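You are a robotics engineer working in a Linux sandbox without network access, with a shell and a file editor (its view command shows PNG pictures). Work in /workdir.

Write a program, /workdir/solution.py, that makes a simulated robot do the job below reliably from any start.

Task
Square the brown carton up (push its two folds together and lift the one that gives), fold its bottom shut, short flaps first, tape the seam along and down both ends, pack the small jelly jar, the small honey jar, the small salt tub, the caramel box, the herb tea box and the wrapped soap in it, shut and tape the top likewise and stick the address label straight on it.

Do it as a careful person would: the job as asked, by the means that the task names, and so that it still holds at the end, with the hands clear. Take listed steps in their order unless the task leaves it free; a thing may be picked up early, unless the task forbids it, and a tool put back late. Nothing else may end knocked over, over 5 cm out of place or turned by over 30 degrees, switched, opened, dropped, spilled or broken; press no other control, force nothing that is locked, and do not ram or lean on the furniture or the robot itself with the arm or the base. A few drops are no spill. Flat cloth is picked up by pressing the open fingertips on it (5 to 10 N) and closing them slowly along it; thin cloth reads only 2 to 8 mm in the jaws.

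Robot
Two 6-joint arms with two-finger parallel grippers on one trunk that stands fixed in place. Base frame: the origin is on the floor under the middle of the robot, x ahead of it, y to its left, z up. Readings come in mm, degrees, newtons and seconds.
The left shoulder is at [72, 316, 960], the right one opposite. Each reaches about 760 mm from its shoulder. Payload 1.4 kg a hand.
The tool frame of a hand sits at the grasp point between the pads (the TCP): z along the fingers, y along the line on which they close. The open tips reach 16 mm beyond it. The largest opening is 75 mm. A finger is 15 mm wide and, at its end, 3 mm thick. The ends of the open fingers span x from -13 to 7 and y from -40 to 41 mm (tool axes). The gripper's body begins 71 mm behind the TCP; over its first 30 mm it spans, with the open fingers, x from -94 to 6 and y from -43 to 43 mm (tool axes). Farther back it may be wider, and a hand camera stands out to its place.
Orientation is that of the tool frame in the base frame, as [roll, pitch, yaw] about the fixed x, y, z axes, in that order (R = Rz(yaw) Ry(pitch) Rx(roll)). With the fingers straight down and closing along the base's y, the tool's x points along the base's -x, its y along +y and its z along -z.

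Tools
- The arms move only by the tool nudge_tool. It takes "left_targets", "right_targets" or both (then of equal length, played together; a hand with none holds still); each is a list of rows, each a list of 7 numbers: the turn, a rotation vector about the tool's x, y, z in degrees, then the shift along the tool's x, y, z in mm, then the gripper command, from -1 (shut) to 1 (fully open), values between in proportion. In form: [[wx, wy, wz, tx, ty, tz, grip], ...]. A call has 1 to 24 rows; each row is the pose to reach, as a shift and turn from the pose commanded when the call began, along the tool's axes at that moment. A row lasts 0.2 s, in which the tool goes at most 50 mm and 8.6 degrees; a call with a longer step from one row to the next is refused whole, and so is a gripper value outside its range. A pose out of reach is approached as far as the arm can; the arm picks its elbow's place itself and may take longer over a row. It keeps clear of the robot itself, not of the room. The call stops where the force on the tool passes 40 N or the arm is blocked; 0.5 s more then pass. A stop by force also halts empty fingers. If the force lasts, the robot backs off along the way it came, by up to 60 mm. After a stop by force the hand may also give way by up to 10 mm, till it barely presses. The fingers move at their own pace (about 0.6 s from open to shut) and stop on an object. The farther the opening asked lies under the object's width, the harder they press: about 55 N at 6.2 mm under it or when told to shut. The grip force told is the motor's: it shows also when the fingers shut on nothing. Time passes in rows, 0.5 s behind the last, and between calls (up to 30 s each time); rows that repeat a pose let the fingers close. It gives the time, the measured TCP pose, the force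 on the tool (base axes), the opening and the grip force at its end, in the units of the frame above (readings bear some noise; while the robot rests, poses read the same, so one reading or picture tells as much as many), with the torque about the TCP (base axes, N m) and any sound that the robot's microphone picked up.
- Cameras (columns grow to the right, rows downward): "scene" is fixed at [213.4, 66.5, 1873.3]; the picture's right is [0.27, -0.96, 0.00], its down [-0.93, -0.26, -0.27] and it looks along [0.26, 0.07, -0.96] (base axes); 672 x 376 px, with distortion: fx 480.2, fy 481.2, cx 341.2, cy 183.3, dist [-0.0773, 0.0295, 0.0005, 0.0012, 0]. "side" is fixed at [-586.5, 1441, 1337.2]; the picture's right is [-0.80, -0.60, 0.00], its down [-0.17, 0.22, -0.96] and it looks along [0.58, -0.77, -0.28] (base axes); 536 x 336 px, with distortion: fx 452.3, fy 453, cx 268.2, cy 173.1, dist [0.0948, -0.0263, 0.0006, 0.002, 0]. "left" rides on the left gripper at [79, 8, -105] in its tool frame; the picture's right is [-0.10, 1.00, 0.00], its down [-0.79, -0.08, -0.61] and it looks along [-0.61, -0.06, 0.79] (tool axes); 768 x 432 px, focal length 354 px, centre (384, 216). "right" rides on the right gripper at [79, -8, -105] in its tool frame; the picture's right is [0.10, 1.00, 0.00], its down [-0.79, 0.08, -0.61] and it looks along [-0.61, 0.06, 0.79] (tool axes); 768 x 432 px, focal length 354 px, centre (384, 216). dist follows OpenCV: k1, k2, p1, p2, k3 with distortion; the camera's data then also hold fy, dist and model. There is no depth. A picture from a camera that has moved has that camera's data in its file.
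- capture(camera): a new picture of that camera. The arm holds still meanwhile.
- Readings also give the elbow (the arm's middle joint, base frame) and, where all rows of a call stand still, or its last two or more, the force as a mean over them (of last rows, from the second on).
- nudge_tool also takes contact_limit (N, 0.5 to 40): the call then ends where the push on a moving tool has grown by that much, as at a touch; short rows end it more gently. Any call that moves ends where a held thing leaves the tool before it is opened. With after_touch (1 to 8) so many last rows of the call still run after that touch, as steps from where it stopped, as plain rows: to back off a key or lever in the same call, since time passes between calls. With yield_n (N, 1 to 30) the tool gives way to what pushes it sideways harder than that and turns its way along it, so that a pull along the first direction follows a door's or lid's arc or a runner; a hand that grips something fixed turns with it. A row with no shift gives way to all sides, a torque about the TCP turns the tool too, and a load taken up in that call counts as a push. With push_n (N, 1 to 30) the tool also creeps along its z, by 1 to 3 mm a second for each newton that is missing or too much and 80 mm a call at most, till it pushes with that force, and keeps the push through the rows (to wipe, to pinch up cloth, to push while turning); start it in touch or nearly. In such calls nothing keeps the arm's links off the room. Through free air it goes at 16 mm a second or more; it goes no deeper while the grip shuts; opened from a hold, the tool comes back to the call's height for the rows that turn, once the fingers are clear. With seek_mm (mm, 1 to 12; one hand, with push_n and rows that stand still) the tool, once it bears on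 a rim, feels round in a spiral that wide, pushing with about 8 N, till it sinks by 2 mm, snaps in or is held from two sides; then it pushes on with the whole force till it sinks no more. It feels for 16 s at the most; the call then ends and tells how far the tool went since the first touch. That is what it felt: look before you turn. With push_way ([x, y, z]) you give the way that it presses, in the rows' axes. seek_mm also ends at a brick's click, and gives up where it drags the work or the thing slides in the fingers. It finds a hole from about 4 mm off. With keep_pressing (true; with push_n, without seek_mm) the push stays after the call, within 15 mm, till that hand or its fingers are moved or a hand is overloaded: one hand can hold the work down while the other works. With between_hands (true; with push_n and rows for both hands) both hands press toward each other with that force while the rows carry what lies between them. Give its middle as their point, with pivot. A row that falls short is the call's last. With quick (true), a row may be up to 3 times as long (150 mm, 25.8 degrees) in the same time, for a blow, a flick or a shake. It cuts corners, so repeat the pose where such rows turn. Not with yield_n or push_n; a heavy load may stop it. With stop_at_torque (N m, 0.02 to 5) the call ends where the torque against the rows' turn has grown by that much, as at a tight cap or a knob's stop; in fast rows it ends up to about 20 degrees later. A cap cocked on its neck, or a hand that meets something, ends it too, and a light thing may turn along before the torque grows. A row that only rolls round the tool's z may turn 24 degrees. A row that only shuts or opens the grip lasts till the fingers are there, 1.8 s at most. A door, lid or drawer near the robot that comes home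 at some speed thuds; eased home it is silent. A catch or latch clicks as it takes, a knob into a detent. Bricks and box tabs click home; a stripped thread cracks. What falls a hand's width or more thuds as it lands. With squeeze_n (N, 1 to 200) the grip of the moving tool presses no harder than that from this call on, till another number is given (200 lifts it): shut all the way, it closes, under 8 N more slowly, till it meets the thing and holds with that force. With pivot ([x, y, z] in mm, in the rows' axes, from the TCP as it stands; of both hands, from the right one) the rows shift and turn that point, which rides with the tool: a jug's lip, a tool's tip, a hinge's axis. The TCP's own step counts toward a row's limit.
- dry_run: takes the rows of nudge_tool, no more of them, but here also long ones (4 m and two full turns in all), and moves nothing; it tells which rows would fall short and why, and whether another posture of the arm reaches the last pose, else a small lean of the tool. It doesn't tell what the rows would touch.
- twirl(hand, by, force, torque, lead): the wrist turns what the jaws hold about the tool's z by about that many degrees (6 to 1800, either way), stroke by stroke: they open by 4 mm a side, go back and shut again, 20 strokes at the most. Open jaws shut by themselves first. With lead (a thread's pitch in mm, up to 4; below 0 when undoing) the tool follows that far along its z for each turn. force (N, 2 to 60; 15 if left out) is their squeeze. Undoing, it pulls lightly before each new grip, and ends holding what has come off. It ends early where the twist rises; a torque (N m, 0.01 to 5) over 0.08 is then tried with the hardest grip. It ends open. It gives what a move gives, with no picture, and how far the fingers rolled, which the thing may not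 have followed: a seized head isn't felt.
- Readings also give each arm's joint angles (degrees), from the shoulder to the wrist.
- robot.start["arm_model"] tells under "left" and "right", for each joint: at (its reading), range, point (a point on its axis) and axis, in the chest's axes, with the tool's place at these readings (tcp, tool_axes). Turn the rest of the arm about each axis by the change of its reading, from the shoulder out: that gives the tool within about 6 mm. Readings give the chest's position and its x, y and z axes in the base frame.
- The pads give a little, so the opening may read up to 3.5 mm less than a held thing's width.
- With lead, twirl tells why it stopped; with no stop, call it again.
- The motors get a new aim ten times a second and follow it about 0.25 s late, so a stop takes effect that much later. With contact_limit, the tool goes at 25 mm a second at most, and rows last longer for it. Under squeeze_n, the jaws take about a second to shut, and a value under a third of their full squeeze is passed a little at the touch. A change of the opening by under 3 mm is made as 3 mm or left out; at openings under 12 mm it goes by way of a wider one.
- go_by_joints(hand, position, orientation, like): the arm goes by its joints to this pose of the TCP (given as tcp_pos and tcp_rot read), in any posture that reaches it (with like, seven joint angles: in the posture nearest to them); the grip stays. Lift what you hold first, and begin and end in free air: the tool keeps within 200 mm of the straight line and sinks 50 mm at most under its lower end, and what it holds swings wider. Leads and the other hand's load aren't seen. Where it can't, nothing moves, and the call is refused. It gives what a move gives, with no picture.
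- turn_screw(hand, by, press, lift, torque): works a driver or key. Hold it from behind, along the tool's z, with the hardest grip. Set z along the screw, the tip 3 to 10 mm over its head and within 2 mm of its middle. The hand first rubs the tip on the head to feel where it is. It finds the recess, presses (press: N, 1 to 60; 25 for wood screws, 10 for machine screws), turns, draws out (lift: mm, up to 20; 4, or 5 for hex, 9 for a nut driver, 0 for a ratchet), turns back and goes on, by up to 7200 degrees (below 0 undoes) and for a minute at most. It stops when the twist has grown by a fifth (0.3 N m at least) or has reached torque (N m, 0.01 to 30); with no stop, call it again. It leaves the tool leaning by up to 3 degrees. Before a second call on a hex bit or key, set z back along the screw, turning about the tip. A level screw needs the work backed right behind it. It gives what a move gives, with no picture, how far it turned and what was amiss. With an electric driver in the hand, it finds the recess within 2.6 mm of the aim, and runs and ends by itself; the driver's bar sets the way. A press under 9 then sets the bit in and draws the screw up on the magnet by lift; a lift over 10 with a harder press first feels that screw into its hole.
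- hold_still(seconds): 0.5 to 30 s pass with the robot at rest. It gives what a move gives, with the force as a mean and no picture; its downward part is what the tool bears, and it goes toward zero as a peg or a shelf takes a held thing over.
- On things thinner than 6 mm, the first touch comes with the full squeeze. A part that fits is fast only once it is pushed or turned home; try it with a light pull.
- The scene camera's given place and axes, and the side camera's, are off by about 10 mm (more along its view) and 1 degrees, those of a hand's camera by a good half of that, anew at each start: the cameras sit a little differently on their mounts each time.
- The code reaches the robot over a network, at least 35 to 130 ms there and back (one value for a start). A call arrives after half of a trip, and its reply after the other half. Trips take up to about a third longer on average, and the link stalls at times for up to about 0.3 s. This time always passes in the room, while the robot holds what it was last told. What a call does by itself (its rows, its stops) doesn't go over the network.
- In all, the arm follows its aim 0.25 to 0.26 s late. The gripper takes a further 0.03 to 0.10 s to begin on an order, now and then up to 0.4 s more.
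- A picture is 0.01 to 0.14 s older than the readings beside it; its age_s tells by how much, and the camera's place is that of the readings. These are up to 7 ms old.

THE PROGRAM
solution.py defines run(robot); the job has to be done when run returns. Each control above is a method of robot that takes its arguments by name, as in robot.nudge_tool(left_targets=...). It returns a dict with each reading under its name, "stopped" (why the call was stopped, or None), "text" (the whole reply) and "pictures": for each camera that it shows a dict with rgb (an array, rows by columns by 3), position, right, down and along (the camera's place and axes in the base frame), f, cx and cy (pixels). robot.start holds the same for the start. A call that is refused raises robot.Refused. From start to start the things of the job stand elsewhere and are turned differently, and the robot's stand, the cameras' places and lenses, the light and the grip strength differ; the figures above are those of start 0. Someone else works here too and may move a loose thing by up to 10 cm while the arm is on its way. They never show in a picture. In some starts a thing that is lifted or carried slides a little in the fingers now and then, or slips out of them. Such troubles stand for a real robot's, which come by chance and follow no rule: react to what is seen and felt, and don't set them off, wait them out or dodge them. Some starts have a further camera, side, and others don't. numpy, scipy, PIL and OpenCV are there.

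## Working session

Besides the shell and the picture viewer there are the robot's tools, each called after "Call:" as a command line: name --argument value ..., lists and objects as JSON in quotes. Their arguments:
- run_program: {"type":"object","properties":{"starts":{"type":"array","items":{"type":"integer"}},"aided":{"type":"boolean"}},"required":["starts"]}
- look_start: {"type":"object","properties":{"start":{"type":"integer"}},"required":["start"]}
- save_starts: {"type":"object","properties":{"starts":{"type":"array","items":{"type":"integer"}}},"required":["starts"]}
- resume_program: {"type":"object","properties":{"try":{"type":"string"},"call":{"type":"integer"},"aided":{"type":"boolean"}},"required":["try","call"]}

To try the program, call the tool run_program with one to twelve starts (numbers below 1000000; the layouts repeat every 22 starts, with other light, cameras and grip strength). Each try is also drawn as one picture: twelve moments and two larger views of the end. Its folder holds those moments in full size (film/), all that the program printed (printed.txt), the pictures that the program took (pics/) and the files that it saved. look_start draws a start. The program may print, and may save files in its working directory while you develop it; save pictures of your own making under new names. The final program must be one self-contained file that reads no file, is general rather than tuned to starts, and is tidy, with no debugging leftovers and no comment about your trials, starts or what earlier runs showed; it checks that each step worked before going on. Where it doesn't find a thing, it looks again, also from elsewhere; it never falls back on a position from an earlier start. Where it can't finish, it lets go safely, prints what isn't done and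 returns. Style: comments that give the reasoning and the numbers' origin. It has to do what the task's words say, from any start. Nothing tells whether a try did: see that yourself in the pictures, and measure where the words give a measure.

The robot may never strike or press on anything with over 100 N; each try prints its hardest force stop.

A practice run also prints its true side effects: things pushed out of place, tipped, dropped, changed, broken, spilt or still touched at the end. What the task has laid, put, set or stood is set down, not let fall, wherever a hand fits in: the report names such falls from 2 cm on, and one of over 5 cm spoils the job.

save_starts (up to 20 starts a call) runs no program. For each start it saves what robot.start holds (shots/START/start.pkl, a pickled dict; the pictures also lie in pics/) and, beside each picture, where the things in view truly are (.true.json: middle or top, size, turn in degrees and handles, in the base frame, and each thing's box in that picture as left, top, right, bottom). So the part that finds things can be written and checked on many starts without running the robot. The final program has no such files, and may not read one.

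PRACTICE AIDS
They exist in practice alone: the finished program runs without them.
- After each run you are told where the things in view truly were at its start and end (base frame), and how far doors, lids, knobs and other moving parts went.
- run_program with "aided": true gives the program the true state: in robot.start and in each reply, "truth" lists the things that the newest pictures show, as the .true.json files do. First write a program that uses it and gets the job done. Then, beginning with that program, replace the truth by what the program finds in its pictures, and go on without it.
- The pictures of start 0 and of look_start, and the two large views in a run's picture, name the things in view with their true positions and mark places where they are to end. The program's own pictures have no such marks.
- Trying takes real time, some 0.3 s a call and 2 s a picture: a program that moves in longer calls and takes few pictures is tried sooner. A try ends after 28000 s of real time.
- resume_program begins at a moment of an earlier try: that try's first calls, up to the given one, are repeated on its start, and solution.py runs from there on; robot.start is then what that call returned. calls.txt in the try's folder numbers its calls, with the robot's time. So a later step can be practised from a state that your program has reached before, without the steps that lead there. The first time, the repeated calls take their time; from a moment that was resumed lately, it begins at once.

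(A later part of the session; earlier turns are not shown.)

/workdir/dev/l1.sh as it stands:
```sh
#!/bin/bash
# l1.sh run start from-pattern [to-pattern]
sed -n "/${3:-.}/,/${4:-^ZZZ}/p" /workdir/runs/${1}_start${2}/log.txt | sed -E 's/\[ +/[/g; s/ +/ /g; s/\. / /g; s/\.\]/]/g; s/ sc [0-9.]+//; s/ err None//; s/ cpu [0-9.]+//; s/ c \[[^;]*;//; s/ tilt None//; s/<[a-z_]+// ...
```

```bash
cd /workdir; dev/l1.sh 100 9 "CKPT long" | awk 'NR>14' | grep -v "shove\| go \|dq " | head -150
```

```text
#226 fold_long | r [473 -66 904] e[-1 -2 2] f[0.2 0.7 -9.3] g0
#227 fold_long | l [431 71 901] e[0 2 -1] f[-1.6 0.5 1.8] g3
#228 fold_long | l [433 75 907] e[2 6 5] f[-0.8 -0.5 0.3] g25
#229 fold_long | l [374 75 942] e[1 0 0] f[-3.6 0.9 2.9] g25
#231 bend_long | l [447 53 957] e[1 2 0] f[1.9 -1.2 -2.4] g0
#232 bend_long | l [436 39 947] e[-2 1 -4] f[1.2 -2.3 -2.9] g0
#233 bend_long | l [431 28 940] e[-1 0 -3] f[-0.4 -3.9 -4.4] g0
#234 bend_long | l [429 25 937] e[1 4 3] f[0.6 -4.4 -6.3] g0
#235 bend_long | l [429 11 929] e[5 -3 5] f[-0.1 -3.2 -6.7] g0
#236 bend_long | l [421 9 911] e[0 -2 -1] f[0 -1.4 -6.5] g0
#237 bend_long | l [425 5 910] e[4 -4 10] f[1.1 -0.7 -8.4] g0
#238 bend_long | l [428 4 911] e[7 -5 12] f[0.9 -0.7 -13.2] g0
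 TRUE cin [449, -36, 891] yaw -29.0; bb=90 fb=90 lb=90 rb=90 bw=93 lw=87 rw=87
#240 lift | l [421 10 987] e[1 1 -2] f[-1.9 1.2 2.9] g0 | r [475 -67 992] e[1 -3 -1] f[-0.7 -0 1.2] g0
 recognise on flaps [0.84, 0.75, 0.7] [455 -31 -29 87 91 84 52 57]
CKPT seal call 245 t 332
 saw carton [483 -47 -29 87 91 81 61 57] moved 17 sup 0.80/297 cin [477, -50, 891] yaw -29.0; bb=48 fb=53 lb=89 rb=89 ft=1 lw=87
 saw tape gun [590 -359 59] moved 6 sup 0.89/165 err [-1.5 0.3 0.5] 
#260 seize_gun | r [614 -319 730] e[1 -2 3] f[0.5 0.4 -0.4] g75
#261 seize_gun | r [613 -319 726] e[-1 -1 -1] f[0.2 0.3 -0.5] g22
#262 seize_gun | r [614 -319 769] e[0 -2 -2] f[-1.4 -0.4 2 ] g22
#263 lift | r [614 -320 831] e[1 -2 -1] f[-1.5 -0.3 1.7] g22
 saw carton [481 -50 -29 87 92 79 54 57] moved 4 sup 0.94/219 cin [477, -50, 891] yaw -29.0; bb=48 fb=53 lb=89 rb=89 ft=1 lw=87
beside 52.13300807568878 60.32535410996178 [428.2 -20.9 899 ] [0.4 -0.2 -0.9]
#267 hold_shut | l [427 -19 908] e[-1 2 9] f[2 -1.7 -25.5] g44
 TRUE bb=90 fb=90 lb=90 rb=90 bw=93 lw=87
 r 272 [146 -1 -55] e [2 -1 3] p [0 0 0] L [-62 1 7]
 r 273 [129 -3 -69] e [-5 -3 -11] p [-0 0 -0] L [-62 1 6]
 r 274 [120 4 -57] e [-2 4 1] p [-0 0 1] L [-62 1 6]
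 r 275 [120 3 -57] e [-2 3 1] p [-0 -0 1] L [-62 0 6]
 r 276 [123 2 -45] e [-3 2 13] p [-2 -1 1] L [-61 2 5]
 r rip
 r 277 [125 2 -51] e [-1 2 7] p [-5 -0 -1] L [-60 1 8]
 r 278 [125 2 -56] e [-1 2 2] p [-8 -0 -1] L [-61 1 10]
 r 279 [123 -5 -54] e [-3 -5 -14] p [-8 -0 -1] L [-61 1 9]
 r rip
 r 280 [123 -4 -32] e [-3 -4 -9] p [-8 -0 -0] L [-61 1 9]
 r rip
 r 281 [124 -1 -10] e [-2 -1 -4] p [-8 -0 1] L [-61 1 7]
 r 282 [141 1 1] e [5 1 7] p [0 0 0] L [-62 0 7]
 roller [143 1 1] f [-0 -0 -1] gun ('true', [148.0, 10.0, -3.0], 95) bb=90 fb=90 lb=90 rb=90
 r 284 [114 -1 21] e [-0 -1 -3] p [0 0 0] L [-59 1 7]
 r 285 [98 2 22] e [3 2 2] p [-0 -0 0] L [-59 2 6]
 r 286 [103 6 21] e [8 6 13] p [-0 -0 -0] L [-59 1 6]
 r 287 [104 8 20] e [9 8 12] p [-0 -1 -1] L [-59 2 7]
 r 288 [107 4 22] e [12 4 10] p [-1 -2 -3] L [-59 2 7]
 r rip
 r 289 [118 -33 -16] e [23 -33 -28] p [-2 -2 -7] L [-59 2 7]
 r 290 [118 -37 -29] e [23 -37 -41] p [-3 1 -11] L [-58 -1 8]
 ! 291 heard: snap
 r 291 [109 -3 16] e [14 -3 -6] p [0 0 0] L [-59 0 5]
 r 292 [104 -2 41] e [9 -2 4] p [0 0 0] L [-59 1 6]
 r rip
 r 293 [89 -0 22] e [1 -0 2] p [-0 0 -0] L [-60 1 5]
 r 294 [93 9 21] e [5 9 13] p [-0 0 -1] L [-59 0 5]
 r 295 [93 10 22] e [5 10 14] p [-0 -0 -1] L [-59 2 6]
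 r 296 [88 5 23] e [0 5 11] p [-1 -1 -3] L [-59 2 8]
 r 297 [90 5 24] e [2 5 12] p [-1 -2 -7] L [-59 2 8]
 r 298 [91 5 26] e [3 5 14] p [-1 -3 -12] L [-59 2 7]
 r rip
 r 299 [83 0 27] e [6 0 15] p [-1 -3 -12] L [-59 1 6]
 r 300 [73 -2 27] e [13 -2 15] p [-1 -3 -12] L [-59 1 6]
 r 301 [71 -2 27] e [11 -2 15] p [-2 -3 -12] L [-59 1 6]
 r rip
 r 302 [62 -2 27] e [2 -2 15] p [-3 -3 -12] L [-58 1 7]
 r 303 [61 -2 27] e [1 -2 5] p [0 0 0] L [-59 1 6]
 roller [61 -2 27] f [0 1 -1] gun ('true', [68.0, 6.0, 19.0], 95) bb=90 fb=90 lb=90 rb=90
#305 lift | l [428 -22 942] e[0 -1 -6] f[-1.3 1.1 4.1] g44
 r 307 [65 2 22] e [3 2 2] p [0 1 -1] L [-391 217 75]
 r 308 [70 8 21] e [8 8 13] p [-0 0 -1] L [-391 217 75]
 r 309 [70 9 21] e [8 9 13] p [-0 -0 -1] L [-391 217 75]
 r 310 [69 7 24] e [7 7 12] p [-1 -1 -5] L [-391 217 75]
 r 311 [68 6 26] e [6 6 14] p [-1 -2 -9] L [-391 217 75]
 r 312 [70 7 29] e [8 7 17] p [-2 -3 -15] L [-391 217 75]
 r rip
 r 313 [69 7 30] e [7 7 18] p [-2 -4 -15] L [-391 217 74]
 r rip
 r 314 [65 2 29] e [3 2 17] p [-3 -5 -15] L [-391 217 74]
 r 315 [42 -7 27] e [-5 -7 15] p [-3 -5 -15] L [-392 217 74]
 r 316 [40 -7 27] e [-6 -7 15] p [-3 -4 -15] L [-392 217 74]
 r 317 [41 -6 27] e [-6 -6 15] p [-2 -3 -15] L [-392 217 74]
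 r 318 [36 -5 26] e [5 -5 14] p [-2 -3 -15] L [-392 217 74]
 ! 319 stopped in row 2 (right hand): the arm was blocked; the commanded pose is now the measured one 
 r 319 [25 -11 16] e [0 -0 -0] p [0 0 0] L [-392 217 74]
 ! 320 stopped in row 6 (right hand): the arm was blocked; the commanded pose is now the measured one heard: rip
 r 320 [4 -7 15] e [0 0 0] p [0 0 0] L [-392 217 74]
 ! 321 stopped in row 6 (right hand): the arm was blocked; the commanded pose is now the measured one heard: rip, rip
 r 321 [-22 -5 14] e [-0 -0 -0] p [0 0 0] L [-392 217 74]
 ! 322 stopped in row 6 (right hand): the arm was blocked; the commanded pose is now the measured one heard: rip
 r 322 [-40 -1 13] e [-0 -0 -0] p [0 0 0] L [-392 217 74]
 ! 323 stopped in row 6 (right hand): the arm was blocked; the commanded pose is now the measured one heard: rip, rip
 r 323 [-58 -3 12] e [0 0 0] p [0 0 0] L [-392 217 74]
 ! 324 stopped in row 5 (right hand): the arm was blocked; the commanded pose is now the measured one 
 r 324 [-68 -3 11] e [0 0 0] p [0 0 0] L [-392 217 74]
 ! 325 stopped in row 5 (right hand): the arm was blocked; the commanded pose is now the measured one heard: rip
 r 325 [-81 -6 12] e [0 0 -0] p [0 0 0] L [-392 217 74]
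 r rip
 r 326 [-114 -5 5] e [-14 -5 -7] p [0 0 -15] L [-392 217 74]
 r 327 [-107 -9 13] e [-7 -9 -9] p [0 0 0] L [-392 217 74]
 roller [-107 -9 13] f [1 1 1] gun ('true', [-95.0, 3.0, 10.0], 90) [473, -48, 891] yaw -29.0; bb=90 fb=90 lb=90 b
 r rip
 r 329 [-171 -47 -70] e [-33 -47 -54] p [0 0 0] L [-392 217 74]
beside 48.89534201549956 52.61674643821125 [496.1 -58.7 899 ] [0 -0.6 -0.8]
#331 brace | l [500 -57 909] e[4 2 10] f[0.6 -3.1 -21.4] g0
 roller [-171 -47 -71] f [11 15 -1] gun ('true', [-163.0, -18.0, -86.0], 85) [474, -51, 891] yaw -29.0; bb=90 fb=90 lb=90 rb=90 
 r 333 [-149 -23 -47] e [-15 -23 -31] p [4 4 3] L [22 1 9]
 r 334 [-136 -2 -20] e [-14 -2 -4] p [6 6 5] L [22 -3 8]
 r 335 [-136 -0 -20] e [-14 -0 -4] p [7 7 5] L [23 -4 8]
 r 336 [-155 13 -20] e [-29 13 -4] p [3 7 5] L [22 -5 9]
 r 337 [-136 -4 -16] e [-10 -4 0] p [5 5 6] L [22 -6 9]
 r 338 [-139 -3 -17] e [-13 -3 -1] p [9 6 6] L [23 -5 8]
 r 339 [-139 -1 -24] e [-13 -1 6] p [9 6 6] L [23 -5 9]
 r 340 [-139 -4 -40] e [-13 -4 4] p [9 6 5] L [23 -5 9]
 r 341 [-139 -6 -54] e [-13 -6 4] p [9 7 5] L [23 -5 8]
 ! 342 heard: snap
 r 342 [-137 14 -46] e [-11 14 12] p [9 8 4] L [23 -5 8]
 r 343 [-138 14 -46] e [-12 14 12] p [9 7 4] L [23 -6 8]
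 r 344 [-140 14 -46] e [-14 14 12] p [9 6 3] L [23 -6 8]
 r 345 [-140 20 -47] e [-14 20 11] p [9 5 3] L [23 -6 8]
 r 346 [-141 19 -46] e [-15 19 12] p [9 3 3] L [23 -6 9]
 r 347 [-143 19 -46] e [-17 19 12] p [9 1 4] L [23 -5 9]
 r 348 [-183 -26 -90] e [-47 -26 -32] p [0 0 0] L [22 -3 10]
 r 349 [-184 -46 -69] e [-33 -46 -53] p [0 0 0] L [22 -2 10]
 r 350 [-152 -15 -43] e [-18 -15 -20] p [4 5 3] L [22 -3 9]
 r 351 [-135 -2 -27] e [-13 -2 -4] p [6 7 4] L [22 -4 9]
 r 352 [-136 -1 -27] e [-14 -1 -4] p [7 7 4] L [23 -4 9]
 r 353 [-161 12 -31] e [-35 12 -8] p [3 7 4] L [22 -5 8]
 r 354 [-135 -7 -24] e [-9 -7 -1] p [5 5 6] L [22 -6 9]
 r 355 [-139 -7 -27] e [-13 -7 -4] p [10 6 5] L [23 -5 9]
 r 356 [-139 -4 -26] e [-13 -4 4] p [10 7 5] L [23 -4 9]
 r 357 [-138 -2 -39] e [-12 -2 5] p [10 8 5] L [23 -5 8]
 r 358 [-138 -4 -53] e [-12 -4 5] p [10 8 4] L [23 -5 8]
 r 359 [-136 13 -45] e [-10 13 13] p [10 9 4] L [23 -6 8]
 r 360 [-137 13 -46] e [-11 13 12] p [10 8 3] L [23 -6 8]
 r 361 [-139 13 -46] e [-13 13 12] p [10 7 3] L [23 -6 8]
 r 362 [-139 19 -47] e [-13 19 11] p [10 6 2] L [23 -7 8]
 r 363 [-140 19 -47] e [-14 19 11] p [10 4 3] L [23 -7 9]
 r 364 [-142 18 -47] e [-16 18 11] p [10 2 3] L [23 -7 9]
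 r 365 [-180 -26 -87] e [-44 -26 -29] p [0 0 0] L [23 -3 10]
 r 366 [-183 -47 -71] e [-32 -47 -55] p [0 0 0] L [22 -2 10]
 r 367 [-153 -15 -48] e [-19 -15 -18] p [3 4 3] L [22 -3 9]
 r 368 [-135 -5 -36] e [-13 -5 -6] p [6 7 4] L [22 -4 9]
 r 369 [-135 -2 -34] e [-13 -2 -4] p [7 8 4] L [22 -5 8]
 r 370 [-164 16 -35] e [-38 16 -5] p [3 8 4] L [22 -7 8]
 r 371 [-135 -9 -33] e [-9 -9 -3] p [5 5 5] L [22 -7 8]
 r 372 [-139 -9 -36] e [-13 -9 -6] p [11 6 5] L [23 -6 9]
 r 373 [-138 -8 -35] e [-12 -8 -5] p [11 7 6] L [23 -6 8]
 r 374 [-138 1 -34] e [-12 1 10] p [11 8 6] L [23 -5 8]
 r 375 [-138 -2 -51] e [-12 -2 7] p [11 8 5] L [23 -7 8]
 r 376 [-135 12 -48] e [-9 12 10] p [11 8 4] L [23 -6 8]
```

```bash
cd /workdir; ls; wc -l src/*.py; cat src/i_tape.py
```

```text
build.py
chk.py
dev
mont.py
pics
runs
shots
solution.py
src
start0
v
   212 src/a_geom.py
   332 src/b_arm.py
   308 src/c_see.py
   315 src/d_things.py
   157 src/e_survey.py
   128 src/f_carry.py
   313 src/g_open.py
   317 src/h_fold.py
   337 src/i_tape.py
    75 src/j_turn.py
   121 src/k_pack.py
   101 src/l_label.py
    57 src/z_run.py
  2773 total
# =====================================================================================
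# Taping. The gun's axes: u from the handle to the roller, v toward the blade, w up as it lies.
# =====================================================================================
# The hand takes the handle from above with its camera toward the roller, leaning 20 degrees to clear the roll.
GUN_GRIP, GUN_GRIP_AT = frame(V(sind(20), 0, -cosd(20)), -Y), V(45, 0, -6)
ROLLER = V(235, -33, 0)
ROLLER_IN_HAND = (ROLLER - GUN_GRIP_AT) @ GUN_GRIP


def gun_axes(a, angle):
    """The gun upright, to be drawn along -a, with its handle `angle` over the level."""
    u, v = a * cosd(angle) - Z * sind(angle), a * sind(angle) + Z * cosd(angle)
    return np.c_[u, v, np.cross(u, v)]


def gun_hand(carton, along, over, angle):
    """The hand's pose with the roller's middle so far along the seam and so high over the top."""
    a = toward(carton.x[2])
    R = gun_axes(a, angle) @ GUN_GRIP
    return carton.top + a * along + Z * over - R @ ROLLER_IN_HAND, R


def gun_grip(x, grip=(GUN_GRIP_AT, GUN_GRIP)):
    """The hand's pose on the gun as it lies at x."""
    return local(x, grip[0] + Z * Gun.AXIS), rot(Z, x[2]) @ grip[1]


def seize_gun(bot, grip):
    R, gun = bot.right, bot.gun
    for _ in range(4):
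        p, A = gun_grip(gun.x, grip)
        bot.go(R, p + Z * 90, R.reaching(A, p + Z * 90), 1)
        if follow(bot, gun, None, R) > 20:
            continue
        p, A = gun_grip(gun.x, grip)
        if R.reach(p, A)[1] < -3:
            return False
        bot.play({R: R.plan([(p + Z * 35, A), (p + Z * 12,), (p,)], step=20)})
        if R.pose()[0][2] < p[2] + 8:
            bot.play({R: R.plan([(None, None, -1)], rows=6)}, squeeze_n=200)
            if 18 < R.gap < 28:
                balls = V(*[(u, 0, 0, 15) for u in (-50, -25, 0, 25, 50)], *[(*V(133, 25, 0) + c, 28) for c in ring(30, 0, 6)],
                          (235, -33, -16, 14), (235, -33, 16, 14), (195, -15, 0, 26), (90, -20, -24, 18), (140, -28, -24, 14))
                R.held = np.c_[(balls[:, :3] - grip[0]) @ grip[1], balls[:, 3]]
                R.load = 4.3, (V(105, 10, 0) - grip[0]) @ grip[1]
                bot.move(R, p + Z * 45, step=15)
                if R.gap > 18:
                    bot.things.remove(gun)
                    bot.gun_home = gun.x.copy() if bot.gun_home is None else bot.gun_home
                    return True
                R.load = R.held = None
        bot.play({R: R.plan([(None, None, 1), (p + Z * 45,)])})
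    raise Failed('the tape gun could not be picked up')


def lay_gun(bot, x, grip):
    R, (p, A) = bot.right, gun_grip(x, grip)
    if norm(R.aim[0] - p) > 150:
        bot.go(R, p + Z * 100, R.reaching(A, p + Z * 100))
    bot.play({R: R.plan([(p + Z * 40, A), (p + Z * 15,), (p + Z * 2,)], step=20)})
    R.load = R.held = None
    bot.move(R, p, rows=2)
    bot.move(R, grip=1)
    bot.play({R: R.plan([(p + Z * 40,), (p + Z * 90, R.reaching(A, p + Z * 90))], step=25)})
    bot.gun.x = x
    bot.things.append(bot.gun)


def rate_gun(bot, xs, grip):
    """The merit of these places of the gun for a grip: the hand's room and reach."""
    ps, As = (V(*part) for part in zip(*[gun_grip(x, grip) for x in xs]))
    return bot.rate(bot.right, ps[:, None] + V(0 * Z, 45 * Z), As[:, None], 75, bot.obstacles(bot.gun), room=10)


def shift_gun(bot, goal):
    """Moves the gun with the camera toward the handle's end. That grip is of no use for taping, but reaches farther."""
    grips = [(V(u, 0, -6), frame(V(sind(lean), 0, -cosd(lean)), Y)) for u in (42, 20, 0) for lean in (20, 30, 40)]
    for _ in range(3):
        grip = max(grips, key=lambda g: rate_gun(bot, (bot.gun.x, goal), g).min() + 0.1 * g[0][0])
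        clear_for(bot, bot.right, [gun_grip(x, grip) for x in (bot.gun.x, goal)])
        if seize_gun(bot, grip):
            return lay_gun(bot, goal, grip)
    raise Failed('the tape gun is out of reach')


def gun_rim(x):
    return local(x, np.r_[grid((-55, 0, 55), (-12, 12), [30]), ring(55, 30) + V(133, 22, 0), grid([245], (-45, 0), [30])])


def make_gun_handy(bot):
    """Moves the gun if it crowds the carton's places, or if the wrist's roll doesn't allow the taping grip on it."""
    gun, zone = bot.gun, [block(local(x, 0 * X), (125, 95, 99), rot(Z, x[2])) for x in bot.places.values()]
    if distance(gun_rim(gun.x), zone).min() > 10 and min(bot.right.reach(p + Z * rise, A)[1] for p, A in [gun_grip(gun.x)]
                                                         for rise in (0, 45)) > 2:
        return
    xs = gun.x + grid(np.arange(-140, 61, 10), np.arange(-165, 61, 15), np.arange(-15, 46, 5))
    rims = V(*map(gun_rim, xs))
    room = np.minimum(distance(rims, bot.obstacles(gun)).min(1), distance(rims, zone).min(1) - 15)
    merit = np.minimum(rate_gun(bot, xs, (GUN_GRIP_AT, GUN_GRIP)), 17) * 3 + 2 * np.minimum(room, 15) \
        - 0.05 * norm((xs - gun.x) * V(1, 1, 3))
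    shift_gun(bot, xs[merit.argmax()])


def return_gun(bot):
    """Sees that the gun lies where it was first taken from, well within 5 cm and 30 degrees. The carton makes way."""
    gun, home, ends = bot.gun, Gun(bot.gun_home), V((0, 0, 0), (120, 0, 0))
    for _ in range(3 * (home.x is not None)):
        watch(bot, bot.right)
        follow(bot, gun, None, bot.right)
        if norm(local(gun.x, ends) - local(home.x, ends)).max() < 25:
            return
        xs = bot.carton.x[:3] + grid(np.arange(-60, 31, 15), np.arange(0, 181, 15), [0])
        room = rate_room(xs, rim(114, 79, 30), home.blocks() + bot.obstacles(bot.carton, gun)[1:], 35)
        shove(bot, xs[(room - 0.1 * norm(xs - bot.carton.x[:3])).argmax()])
        shift_gun(bot, home.x)


def take_gun(bot):
    for _ in range(3):
        make_gun_handy(bot)
        clear_for(bot, bot.right, [gun_grip(bot.gun.x)])
        if seize_gun(bot, (GUN_GRIP_AT, GUN_GRIP)):
            return lift(bot, bot.right, height=60)
    raise Failed('the tape gun is out of reach')


def put_gun(bot):
    lay_gun(bot, bot.gun.x, (GUN_GRIP_AT, GUN_GRIP))


def beside_gun(bot, spots, Rs, gap, force, strokes):
    """Of all these places for the left fingertips and tool axes, the pair that leaves the gun most room.

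    strokes: the gun's poses with their pushes. The controller minds the arms as commanded, that is, bent by their pushes.
    """
    L, R = bot.arms
    a = toward(bot.carton.x[2])
    qs = [R.reach(*gun_hand(bot.carton, *pose))[0] for pose, _ in strokes]
    bent = [arm_balls(1, q + R.deflection(q, (a * push[0] + Z * push[1], ROLLER_IN_HAND)), 24) for q, (_, push) in zip(qs, strokes)]
    spots, Rs = np.repeat(spots, len(Rs), 0), np.tile(Rs, (len(spots), 1, 1))
    merit = bot.rate(L, (spots - Rs @ TIP)[:, None] + V(0 * Z, 40 * Z), Rs[:, None], gap, bot.obstacles(bot.carton),
                     other=[np.concatenate(part) for part in zip(*map(R.balls, qs))])
    merit += -20 * Rs[:, 2, 2] - 6 * np.arange(len(spots)) / len(spots)

    def apart(i):
        q = L.reach(spots[i] - Rs[i] @ TIP, Rs[i])[0]
        middles, radii = arm_balls(-1, q + L.deflection(q, (-force * Z, TIP)), gap)
        return min((norm(middles[:, None] - m) - radii[:, None] - r).min() for m, r in bent)

    best = max(merit.argsort()[-60:], key=lambda i: merit[i] + min(apart(i), 45))
    LOG('beside', merit[best], apart(best), spots[best], Rs[best][:, 2])
    return spots[best], Rs[best]


def hold_shut(bot):
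    """The left fingertips press one long flap each down, near the near end, and come together as the flaps sink."""
    L, carton = bot.left, bot.carton
    az = carton.x[2]
    Rs = V(*[frame(toward(az + skew) * sind(lean) - Z * cosd(lean), toward(az + skew + 90))
             for skew in (0, -15, 15, -30) for lean in (20, 30, 40, 50)])
    spot, A = beside_gun(bot, carton.top - toward(az) * V([60], [75]), Rs, 50, 20,
                         (((END - 16, 12, 80), (0, -11)), ((45, 12, 85), (0, -11))))
    bot.go(L, spot + Z * 70, A, 1, point=TIP)
    bot.play({L: L.plan([(spot + Z * height, None, opening(gap), -Z * force) for height, gap, force in
                         ((40, 75, 2), (28, 72, 7), (18, 65, 10), (10, 55, 13), (3, 48, 16), (0, 44, 20))], TIP, rows=2)})
    carton.expect(left=90, right=90, far=90, near=90)
    if L.at(TIP)[2] > spot[2] + 10:
        raise Failed('the long flaps do not lie flat')


def roller(bot):
    """Where the roller's middle is: along the seam, to its left, and over the top."""
    return (bot.right.at(ROLLER_IN_HAND) - bot.carton.top) @ rot(Z, bot.carton.x[2])


def swing(bot, *poses):
    """Takes the roller through free air by way of these poses: along the seam, over the top, the handle's angle."""
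    L, R = bot.arms
    plans = {R: R.plan([(p + A @ ROLLER_IN_HAND, A, None, 0 * X) for pose in poses for p, A in [gun_hand(bot.carton, *pose)]],
                       ROLLER_IN_HAND, step=15)}
    bot.play({**plans, L: L.plan([(None, None, None, Z * L.pushing[2])], TIP, rows=2)})


def guide(bot, pose, push):
    """Takes the roller to a pose with a push (along the seam, up). Tells its error."""
    L, R, a = bot.left, bot.right, toward(bot.carton.x[2])
    p, A = gun_hand(bot.carton, *pose)

    def answer(force):  # the left hand takes most of the level push, which would tip the carton
        return L.plan([(None, None, None, Z * L.pushing[2] - 0.7 * force * LEVEL)], TIP, rows=2)

    bot.creep(R, [(p + A @ ROLLER_IN_HAND, A, None, a * push[0] + Z * push[1])], ROLLER_IN_HAND,
              answer if L.pushing[2] < -5 else None, most=20, rows=2, rolling=norm(push) > 2, slack=4)
    return roller(bot) - V(pose[0], 0, pose[1])


def roll(bot, path, push, cut=0):
    """Lands the roller on a face, presses it along a path of poses and lifts it off. Tells how much deeper the face lay.

    On so soft an arm one newton throws the roller 15 mm, so it touches before it pushes, and rounds no edge while it does.
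    With `cut`, the handle is tilted on by so much at the end, which sets the blade on the tape.
    """
    path, inward, bot.heard = V(*path), np.r_[unit(V(*push)), 0], ''
    poses = [pose for old, new in zip(path, path[1:]) for pose in
             np.linspace(old, new, 2 + int(norm((new - old) * V(1, 1, 2)) / 21))[1:]]
    poses += [path[-1] + Z * cut * share for share in (0.5, 1) if cut]
    for strength, skip in ((1, 0), (1.1, 7), (1.2, 14)):  # a roller that lands on an edge doesn't roll
        first = path[0] + (path[1] - path[0]) * skip / norm((path[1] - path[0])[:2])
        for depth, force in ((-8, 0), (4, 0.3), (4, 0.3), (0, 0.3 * norm(V(*push))), (0, 0.6 * norm(V(*push)))):
            guide(bot, first + inward * depth, inward * force)
        for pose in [first] + poses:
            for _ in range(3):  # where it lags, the push along its way grows; where it sinks, it has left the face
                error = guide(bot, pose, V(*push) * strength)
                if norm(error) < 17 or error[::2] @ inward[:2] > 17:
                    break
            if norm(error) > 24:
                break
        swing(bot, pose, pose - inward * 10)
        if norm(error) <= 24 and 'rip' in bot.heard:
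            return error[::2] @ inward[:2]
        swing(bot, pose - inward * 25, path[0] - inward * 25)
    raise Failed('the tape did not take')


def brace(bot):
    """The left hand presses on the top, clear of the gun, so that the carton stands the push on its near wall."""
    L, carton = bot.left, bot.carton
    _, a, n, _ = carton.placed(carton.x)
    Rs = V(*[leaning(tilt, carton.x[2] + az, carton.x[2] + camera) for tilt in (20, 30, 40) for az in (-80, -60, -40, -20, 0)
             for camera in range(90, 271, 30)])
    spot, A = beside_gun(bot, carton.top + grid((0, 10), (20, 0, 40), [0]) @ V(n, a, Z), Rs, 0, 18,
                         (((-END, -16, 38), (0, 0)), ((-END, -16, 38), (10, 0)), ((-END, DOWN, 60), (0, 0))))
    bot.go(L, spot + Z * 35, A, -1, point=TIP)
    bot.play({L: L.plan([(spot, None, None, -2 * Z), (None, None, None, -18 * Z)], TIP, rows=3)})


END = LONG / 2 + CARD + 12  # the roller's middle when it bears on an end wall
DOWN = -58  # the tape is to go 50 mm down each end


def tape(bot):
    """Draws one strip up the far wall, along the seam and down the near wall, and cuts it there.

    Tape comes off the roll, with a rip, only where the roller presses: with 14 N on the springy flaps, 8 N on a wall.
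    """
    L, R, carton = bot.left, bot.right, bot.carton
    hold_shut(bot)
    st(bot)
    bot.go(R, *gun_hand(carton, END + 20, 25, 65))
    swing(bot, (END + 18, -30, 80), (END + 18, DOWN, 96))
    deeper = roll(bot, ((END, DOWN, 96), (END, -6, 90)), (-8, 0))
    carton.x[:2] -= toward(carton.x[2])[:2] * np.clip(deeper, -8, 8)
    gt(bot)
    swing(bot, (END + 8, 18, 86), (END - 12, 24, 84))
    roll(bot, ((95, 12, 82), (60, 12, 82)), (0, -11))
    gt(bot)
    lift(bot, L, height=50)
    rest(bot, L)
    roll(bot, ((62, 12, 78), (0, 12, 65), (-50, 12, 52), (-100, 12, 45)), (0, -15))
    gt(bot)


def tape_near(bot):
    L = bot.left
    swing(bot, (-END + 4, 23, 42), (-END - 12, 14, 40), (-END - 12, -16, 38))
    brace(bot)
    gt(bot)
    roll(bot, ((-END, -16, 38), (-END, DOWN, 38)), (9, 0), cut=22)
    gt(bot)
    swing(bot, (-END - 28, DOWN + 10, 52))
    lift(bot, L, height=50)
    rest(bot, L)


def warmth(warm, green, bright):
    return np.clip(warm, 0, 1)


def peek(bot):
    """A picture of the far wall, which faces away from all cameras but one that the right hand holds out."""
    R, carton = bot.right, bot.carton
    _, a, n, _ = carton.placed(carton.x)
    Rs = V(*[tool(ahead, aside, spin) for ahead in (10, 25, 40) for aside in (0, 20, 40) for spin in (60, 80, 100)])
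    ps = carton.top + grid((130, 170, 210), (-190, -150, -110), (40, 90)) @ V(a, n, Z)
    ps, Rs = np.repeat(ps, len(Rs), 0), np.tile(Rs, (len(ps), 1, 1))
    sight = unit(carton.top + a * LONG / 2 - Z * 30 - ps - Rs @ V(79, -8, -105))
    # The fingers hide the lower half of the picture, so the wall is to lie near this ray, which is in its upper half.
    aim = np.degrees(np.arccos((sight * (Rs @ unit(V(-0.42, 0, 0.91)))).sum(1)))
    best = (bot.rate(R, ps[:, None], Rs[:, None], 75, bot.obstacles(), 25, False) - 60 * sight @ a - np.maximum(aim - 10, 0)).argmax()
    bot.go(R, ps[best], Rs[best], 1)
    return bot.look(R)


def bare(bot):
    """The number of places on the seam and on the end walls that show no tape.

    Tape is at least 0.1 warmer than the card beside it, in any light. Half of that will do, in any one view.
    """
    carton, views = bot.carton, [peek(bot)]
    watch(bot, *bot.arms)
    follow(bot, carton, None, *bot.arms)
    views += [bot.look(camera) for camera in (None, *bot.arms)]
    turn, count = rot(Z, carton.x[2]), 0
    places = [(X * along, Z) for along in range(-90, 91, 20)]
    places += [(X * end * (LONG / 2 + CARD) - Z * down, X * end) for end in (1, -1) for down in (18, 34)]
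    log = []
    for place, normal in places:
        points, contrasts = carton.top + (place + grid([0], np.arange(-60, 61, 4), [0])) @ turn.T, [0]
        for view in views:
            values, seen = view.sample(view.map(warmth), points)
            if (seen[:19].all() or seen[12:].all()) and unit(view.eye - points[15]) @ turn @ normal > 0.15:
                contrasts.append((np.median(values[12:19]) - np.percentile(values[seen], 20)) / FULL)
        count += max(contrasts) < 0.05
        log.append(int(100 * max(contrasts)))
    LOG('   tape', *log)
    return count


def seal(bot, place):
    """Tapes the folded flaps, with another strip if the first has left gaps."""
    L, R = bot.arms
    for _ in range(3):
        shove(bot, place)
        take_gun(bot)
        follow(bot, bot.carton, None, L)
        try:
            tape(bot)
            tape_near(bot)
        except Failed as trouble:
            LOG('   ! taping:', trouble)
            lift(bot, L, height=50)
            rest(bot, L)
        put_gun(bot)
        recognise(bot, bot.carton, Carton(np.r_[bot.carton.x[:4], 88, 88, 51, 51], bot.carton.state))
        if not bare(bot):
            return
    raise Failed('the tape does not cover the seam and its ends')
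```

```bash
cd /workdir; cat src/b_arm.py
```

```text
# =====================================================================================
# Driving the arms. The joints are springs around their command, so a push is made by
# commanding the deflection that it needs, and is felt as the deflection that is left.
# =====================================================================================
STIFFNESS = V(80, 80, 80, 10, 10, 10)  # N m per radian
STICTION = V(.25, .6, .55, .42, .42, .42)  # degrees that a joint stops short of its command
PLAY = V(.1, .07, .03, .05, .06, .06)  # degrees that a link trails its motor

# An arm's error against its readings: joint offsets, flex (degrees per N m), the shift and
# the tilt of its foot, the shift and the turn of its camera. Usual values and their spread:
OFFSET, FLEX, FOOT, TILT, CAM_SHIFT, CAM_TURN = (slice(0, 6), slice(6, 12), slice(12, 15), slice(15, 17),
                                                 slice(17, 20), slice(20, 23))
USUAL_ERROR = np.r_[0, -.5, .5, 0, 0, 0, [.08] * 3, [.65] * 3, 0, 0, 1, 0, -.8, [0] * 6]
ERROR_SPREAD = np.r_[.8, 1, 1, 2.3, 2, 2, [.04] * 3, [.3] * 3, 3, 3, 2, .3, .3, [5] * 3, [.5] * 3]


def opening(mm):
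    """The gripper command for this gap."""
    return mm / 37.5 - 1


class Arm:
    def __init__(self, bot, name):
        self.bot, self.name, self.side = bot, name, -1 if name == 'left' else 1
        self.usual, self.spread = USUAL_ERROR.copy(), ERROR_SPREAD.copy()
        self.error = self.usual.copy()
        # The readings are true to some mm with the hand upright over the middle of its work.
        self.home_q = inverse(self.side, V(450, -200 * self.side, 780), tool())[0]
        self.home_torque = own_weight(self.side, self.home_q)
        self.load = None  # the weight in hand (N) and its middle in tool axes
        self.held = None  # balls that cover the thing in hand
        self.grip, self.push, self.lag = 1.0, None, np.zeros(6)
        self.recalibrate()
        self.resync()

    @property
    def gap(self):
        return self.bot.reading[self.name + '_finger_gap']

    @property
    def pushing(self):
        return 0 * X if self.push is None else self.push[0]

    def joints(self):
        """The motors' angles, from the pose reading, which has the finer steps."""
        r = self.bot.reading
        R = Rotation.from_euler('xyz', r[self.name + '_tcp_rot'], degrees=True).as_matrix()
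        return inverse(self.side, V(*r[self.name + '_tcp_pos']), R)[0]

    def foot(self, error):
        """The tilt and the shift that take the ideal arm to the real one."""
        T = rv(np.r_[error[TILT], 0])
        bent = self.home_q + error[OFFSET] + error[FLEX] * self.home_torque
        return T, forward(self.side, self.home_q)[0] + error[FOOT] - T @ forward(self.side, bent)[0]

    def recalibrate(self):
        self.tilt, self.shift = self.foot(self.error)
        self.bias = self.error[OFFSET] + self.error[FLEX] * self.home_torque

    def resync(self):
        """After a stop, the controller's command is where the arm stands, give or take the friction."""
        q = self.joints()
        self.push, self.trim, self.lag, self.adrift = None, 0 * X, np.zeros(6), True
        self.command, self.goal, self.aim = q + self.deflection(q, None), q, self.pose()

    def burden(self, q, push):
        """Joint torques from the load in hand and from the push (force, point) being made."""
        torque = np.zeros(6)
        if self.load:
            torque -= lever(self.side, q, self.load[1]) @ Z * self.load[0]
        if push is not None:
            torque -= lever(self.side, q, push[1]) @ push[0]
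        return torque

    def deflection(self, q, push):
        return -np.degrees(self.burden(q, push) / STIFFNESS)

    def torque(self, q, push=None):
        return own_weight(self.side, q) + self.burden(q, push)

    def real(self, q, push=None):
        """The true pose at these motor angles."""
        p, R, _ = forward(self.side, q + self.error[OFFSET] + self.error[FLEX] * self.torque(q, push))
        return self.tilt @ p + self.shift, self.tilt @ R

    def pose(self):
        return self.real(self.joints() - PLAY * self.lag / STICTION, self.push)

    def at(self, point):
        p, R = self.pose()
        return p + R @ point

    def reach(self, p, R):
        """Motor angles for true poses, without the change of flex, and their margin to the limits."""
        q, margin = inverse(self.side, (p - self.shift) @ self.tilt, self.tilt.T @ R)
        q = q - self.bias
        return q, np.minimum(margin, np.minimum(q - Q_LO, Q_HI - q).min(-1))

    def motors(self, p, R, push=None):
        q, margin = self.reach(p, R)
        return q - self.error[FLEX] * (self.torque(q, push) - self.home_torque), margin

    def reaching(self, R, *places, point=0 * X):
        """These tool axes, leant outward as little as gives the joints 6 degrees to spare at all the places."""
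        axis = np.cross(places[0] - base(self.side), Z)
        return max((rot(axis, lean) @ R for lean in range(0, 50, 3)),
                   key=lambda A: min(6, *(self.reach(p - A @ point, A)[1] for p in places)))

    def balls(self, q=None, gap=None):
        q = self.goal if q is None else q
        middles, radii = arm_balls(self.side, q + self.bias, (self.grip + 1) * 37.5 if gap is None else gap, self.held)
        return middles @ self.tilt.T + self.shift, radii

    def detours(self, q):
        """q itself, and postures near it with the hand drawn up, back or out."""
        p, R, _ = forward(self.side, q)
        out = unit((p - base(self.side)) * LEVEL)
        aside = np.cross(out, Z) * self.side
        found = [q]
        for d in (Z * 50, Z * 100, Z * 170, -R[:, 2] * 50, -R[:, 2] * 100, Z * 90 - out * 70, Z * 150 - out * 120,
                  Z * 110 + aside * 110):
            x = q
            for _ in range(4):  # damped least squares, in which a degree counts as 1.2 mm
                axes, origins, p1, R1 = joint_axes(self.side, x)
                M = np.c_[np.radians(np.cross(axes, p1 - origins)), axes * 1.2]
                x = x + np.linalg.solve(M @ M.T + 0.5 * np.eye(6), M @ np.r_[p + d - p1, rotvec(R @ R1.T) * 1.2])
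                x = np.clip(x, np.maximum(Q_LO + 6, V(-180, -180, 40, -180, -180, -180)), Q_HI - 6)
            found.append(x)
        return np.array(found)

    def felt(self, point=TIP):
        """The force that the hand exerts at this point of the tool."""
        q = self.joints()
        torque = np.radians(self.command - q - self.deflection(q, None)) * STIFFNESS
        trust = 1 / (np.radians(STICTION) * STIFFNESS)
        return np.linalg.lstsq(lever(self.side, q, point) * trust[:, None], torque * trust, rcond=None)[0]

    def steer(self, way, point=TIP, most=15, rows=1, rolling=False, slack=0):
        """Rows to a waypoint as a stiff arm would go: the push is put right by what it has lacked so far.

        When rolling, that is done only across the waypoint's own push. Friction leaves errors of some mm,
        which are not worth a hard push where the arm is stiff: hence the slack, in mm per N.
        """
        to, R, grip, force = way
        force = self.pushing - self.trim if force is None else force
        across = np.eye(3) - rolling * np.outer(force, force) / (force @ force + 1e-6)
        M = lever(self.side, self.joints(), point)
        give = 1000 * M.T @ (M / STIFFNESS[:, None]) + slack * np.eye(3)
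        error = across @ (self.aim[0] + self.aim[1] @ point - self.at(point))
        push = force + across @ (self.trim + np.linalg.solve(give, error))
        push = push * min(1, most / (norm(push) + 1e-6))
        return [(*row[:4], push - force) for row in self.plan([(to, R, grip, push)], point, rows=rows)]

    def plan(self, ways, point=0 * X, step=44, turn=7.8, rows=None, by_joints=False):
        """Rows along waypoints (where `point` of the tool goes, tool axes, grip, push there).

        What a waypoint leaves out, or gives as None, stays as it was.
        """
        (p0, R0), grip, push, out = self.aim, self.grip, self.push, []
        for way in ways:
            to, R, new_grip, force = (*way, None, None, None)[:4]
            R = R0 if R is None else R
            start = p0 + R0 @ point
            to = start if to is None else to
            p, spin = to - R @ point, rotvec(R0.T @ R)
            grip = grip if new_grip is None else new_grip
            before = 0 * X if push is None else push[0]
            push = push if force is None else (force, point if point.any() else TIP)
            (qa, _), (qb, margin) = self.motors(p0, R0), self.motors(p, R)
            if margin < -8:
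                raise Failed(f'the {self.name} hand cannot reach {to.round()}')
            count = rows or max(1, int(np.ceil(max(norm(to - start) / step, norm(p - p0) / step, norm(spin) / turn,
                                                   abs(qb - qa).max() / turn * by_joints))))
            for t in np.arange(1, count + 1) / count:
                now = None if push is None else (before + (push[0] - before) * t, push[1])
                Rt = R0 @ rv(spin * t)
                q = qa + (qb - qa) * t if by_joints else self.motors(start + (to - start) * t - Rt @ point, Rt, now)[0]
                out.append((q, grip, now, (p, R), 0 * X))
            p0, R0 = p, R
        return out


class Bot:
    def __init__(self, robot):
        self.robot, self.reading = robot, robot.start
        self.left, self.right = self.arms = Arm(self, 'left'), Arm(self, 'right')
        self.scene_error, self.greys = np.zeros(6), {}
        self.heard = ''
        # The plate that carries both shoulders; the controller refuses to come near it.
        self.room = [block((42, 0, 872), (130, 430, 30))]
        self.things, self.gun_home = [], None

    def other(self, arm):
        return self.right if arm is self.left else self.left

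    def call(self, name, **arguments):
        reply = getattr(self.robot, name)(**arguments)
        if 'left_tcp_pos' in reply:
            self.reading = reply
        self.heard += ' '.join(line for line in reply['text'].split('\n') if 'heard' in line)
        return reply

    def look(self, arm=None):
        """A new picture from this hand, or from the scene camera."""
        name = arm.name if arm else 'scene'
        return View(self.call('capture', camera=name)['pictures'][name], self, arm)

    def play(self, plans, **options):
        """Plays the arms' rows together. Tells whether they ran to their end."""
        count = max(map(len, plans.values()))
        commands = {}
        for arm, plan in plans.items():
            commands[arm] = []
            for q, grip, push, aim, trim in plan + plan[-1:] * (count - len(plan)):
                arm.lag = np.clip(arm.lag + q - arm.goal, -STICTION, STICTION)
                command = np.clip(q + arm.deflection(q, push) + arm.lag * (1 + PLAY / STICTION), Q_LO + 1.5, Q_HI - 1.5)
                command[2] = max(command[2], FORE_BEND + 16)
                commands[arm].append((command, grip))
                arm.goal, arm.grip, arm.push, arm.aim, arm.trim = q, grip, push, aim, trim
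        rows, last = {arm: [] for arm in plans}, {arm: arm.command for arm in plans}
        for i in range(count):
            parts = 1  # a row may go 50 mm and 8.6 degrees
            for arm in plans:
                p, R, _ = forward(arm.side, np.array([last[arm], commands[arm][i][0]]))
                parts = max(parts, int(np.ceil(max(norm(p[1] - p[0]) / 46, norm(rotvec(R[0].T @ R[1])) / 8))))
            for arm in plans:
                q, grip = commands[arm][i]
                rows[arm] += [(last[arm] + (q - last[arm]) * j / parts, grip) for j in range(1, parts + 1)]
                last[arm] = q
        return all(self.send({arm: part[i:i + 24] for arm, part in rows.items()}, options)
                   for i in range(0, len(rows[arm]), 24))

    def send(self, rows, options):
        """One call of rows (joint command, grip). Where it ends early, the arms take up from where they are."""
        targets, paths = {}, {}
        for arm, part in rows.items():
            paths[arm] = np.array([arm.command] + [q for q, _ in part])
            p, R, _ = forward(arm.side, paths[arm])
            targets[arm.name + '_targets'] = np.c_[rotvec(R[0].T @ R[1:]), (p[1:] - p[0]) @ R[0], [g for _, g in part]].tolist()
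            arm.command = paths[arm][-1]
        reply = self.call('nudge_tool', **targets, **options)
        short = {arm: re.search(r'row (\d+).*?short by ([\d.]+) mm', str(text)) for arm in rows
                 for key, text in reply.items() if key.startswith(arm.name) and 'out of reach' in key}
        if not reply['stopped'] and not short:
            return True
        last = [int(match[1]) for match in short.values() if match and not reply['stopped']]
        for arm, path in paths.items():
            arm.resync()
            if last:  # the row that fell short was the last one, and its command stays
                before, after = path[min(last) - 1:min(last) + 1]
                step = norm(forward(arm.side, after)[0] - forward(arm.side, before)[0])
                arm.command = after + (before - after) * min(1, float(short[arm][2]) / (step + 0.1) if short.get(arm) else 0)
        return False

    def anchor(self, arm):
        """Rows are relative, and a stop leaves their origin in doubt. A move by joints is absolute and settles it."""
        p, R, _ = forward(arm.side, arm.command)
        try:
            self.call('go_by_joints', hand=arm.name, position=p.tolist(), like=list(self.reading[arm.name + '_joint angles']),
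                      orientation=Rotation.from_matrix(R).as_euler('xyz', degrees=True).tolist())
            arm.adrift = False
        except self.robot.Refused:
            pass

    def move(self, arm, to=None, R=None, grip=None, force=None, **how):
        return self.play({arm: arm.plan([(to, R, grip, force)], **how)})

    def move_both(self, left, right, **how):
        """Both hands go to their waypoints in step."""
        ways = dict(zip(self.arms, (left, right)))
        how.setdefault('rows', max(len(arm.plan([way], **how)) for arm, way in ways.items()))
        return self.play({arm: arm.plan([way], **how) for arm, way in ways.items()})

    def creep(self, arm, ways, point=TIP, answer=None, **how):
        """Steers through waypoints, one call each. answer(push) gives the other arm's rows."""
        for way in ways:
            rows = arm.steer(way, point, **how)
            self.play({arm: rows, self.other(arm): answer(rows[-1][2][0])} if answer else {arm: rows})

    def obstacles(self, *spared):
        return self.room + [b for t in self.things if t not in spared and t.x is not None for b in t.blocks()]

    def clearance(self, arm, q, gap, blocks, touching=False, other=None):
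        """How near the arm comes to anything at q[..., 6]. The finger ends may be meant to touch."""
        middles, radii = arm.balls(q, gap)
        d = middles[..., 2] - TABLE
        for box in blocks:
            d = np.minimum(d, block_distance(middles, box))
        if touching:
            d[..., FINGER_ENDS] = 99
        for middle, radius in zip(*(other or self.other(arm).balls())):
            d = np.minimum(d, norm(middles - middle) - radius - 10)
        return (d - radii).min(-1)

    def rate(self, arm, tcps, Rs, gap, blocks, room=20, touching=True, other=None, weight=1):
        """Merit of hand poses [choice, step]: their clearance up to `room` mm and their margin up to 15 degrees."""
        q, margin = arm.reach(tcps, np.broadcast_to(Rs, tcps.shape + (3,)))
        merit = np.minimum(margin.min(-1), 15) - 100 * (margin.min(-1) < 2)
        within = merit > -50
        merit[within] += weight * np.minimum(self.clearance(arm, q[within], gap, blocks, touching, other).min(-1), room)
        return merit

    def route(self, arm, to, R, grip=None, point=0 * X, spared=()):
        """Rows to a pose, by way of the two detours that keep best clear of everything (30 mm if they can)."""
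        grip = arm.grip if grip is None else grip
        gap, blocks = (max(grip, arm.grip) + 1) * 37.5, self.obstacles(*spared)
        goal, margin = arm.reach(to - R @ point, R)
        if margin < -5:
            raise Failed(f'the {arm.name} hand cannot reach {to.round()}')

        def cost(qa, qb, count):
            q = qa[..., None, :] + (qb - qa)[..., None, :] * np.linspace(0, 1, count)[:, None]
            p, Rs, _ = forward(arm.side, q)
            turn = np.arccos(np.clip(((Rs[..., 1:, :, :] * Rs[..., :-1, :, :]).sum((-1, -2)) - 1) / 2, -1, 1))
            rows = np.maximum(norm(np.diff(p, axis=-2)) / 44, np.degrees(turn) / 7.8).sum(-1)
            near = np.maximum(0, 30 - self.clearance(arm, q, gap, blocks))
            return rows * (1 + (near ** 2 / 60 + 3 * np.maximum(0, near - 24)).mean(-1)) + 0.3 * (rows > 0.01)

        outs, ins = arm.detours(arm.reach(*arm.aim)[0]), arm.detours(goal)
        total = cost(outs[0], outs, 5)[:, None] + cost(outs[:, None], ins[None], 12) + cost(ins, goal, 5)
        i, j = np.unravel_index(total.argmin(), total.shape)
        ways = [arm.real(q) for q in [outs[i]] * bool(i) + [ins[j]] * bool(j)] + [(to - R @ point, R)]
        return arm.plan([(*way, grip, 0 * X) for way in ways], by_joints=True)

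    def go(self, arm, to, R, grip=None, **how):
        """Goes to a pose in free air."""
        for _ in range(3):
            if self.play({arm: self.route(arm, to, R, grip, **how)}):
                if arm.adrift:
                    self.anchor(arm)
                return
        raise Failed(f'the {arm.name} arm was stopped on its way')
```

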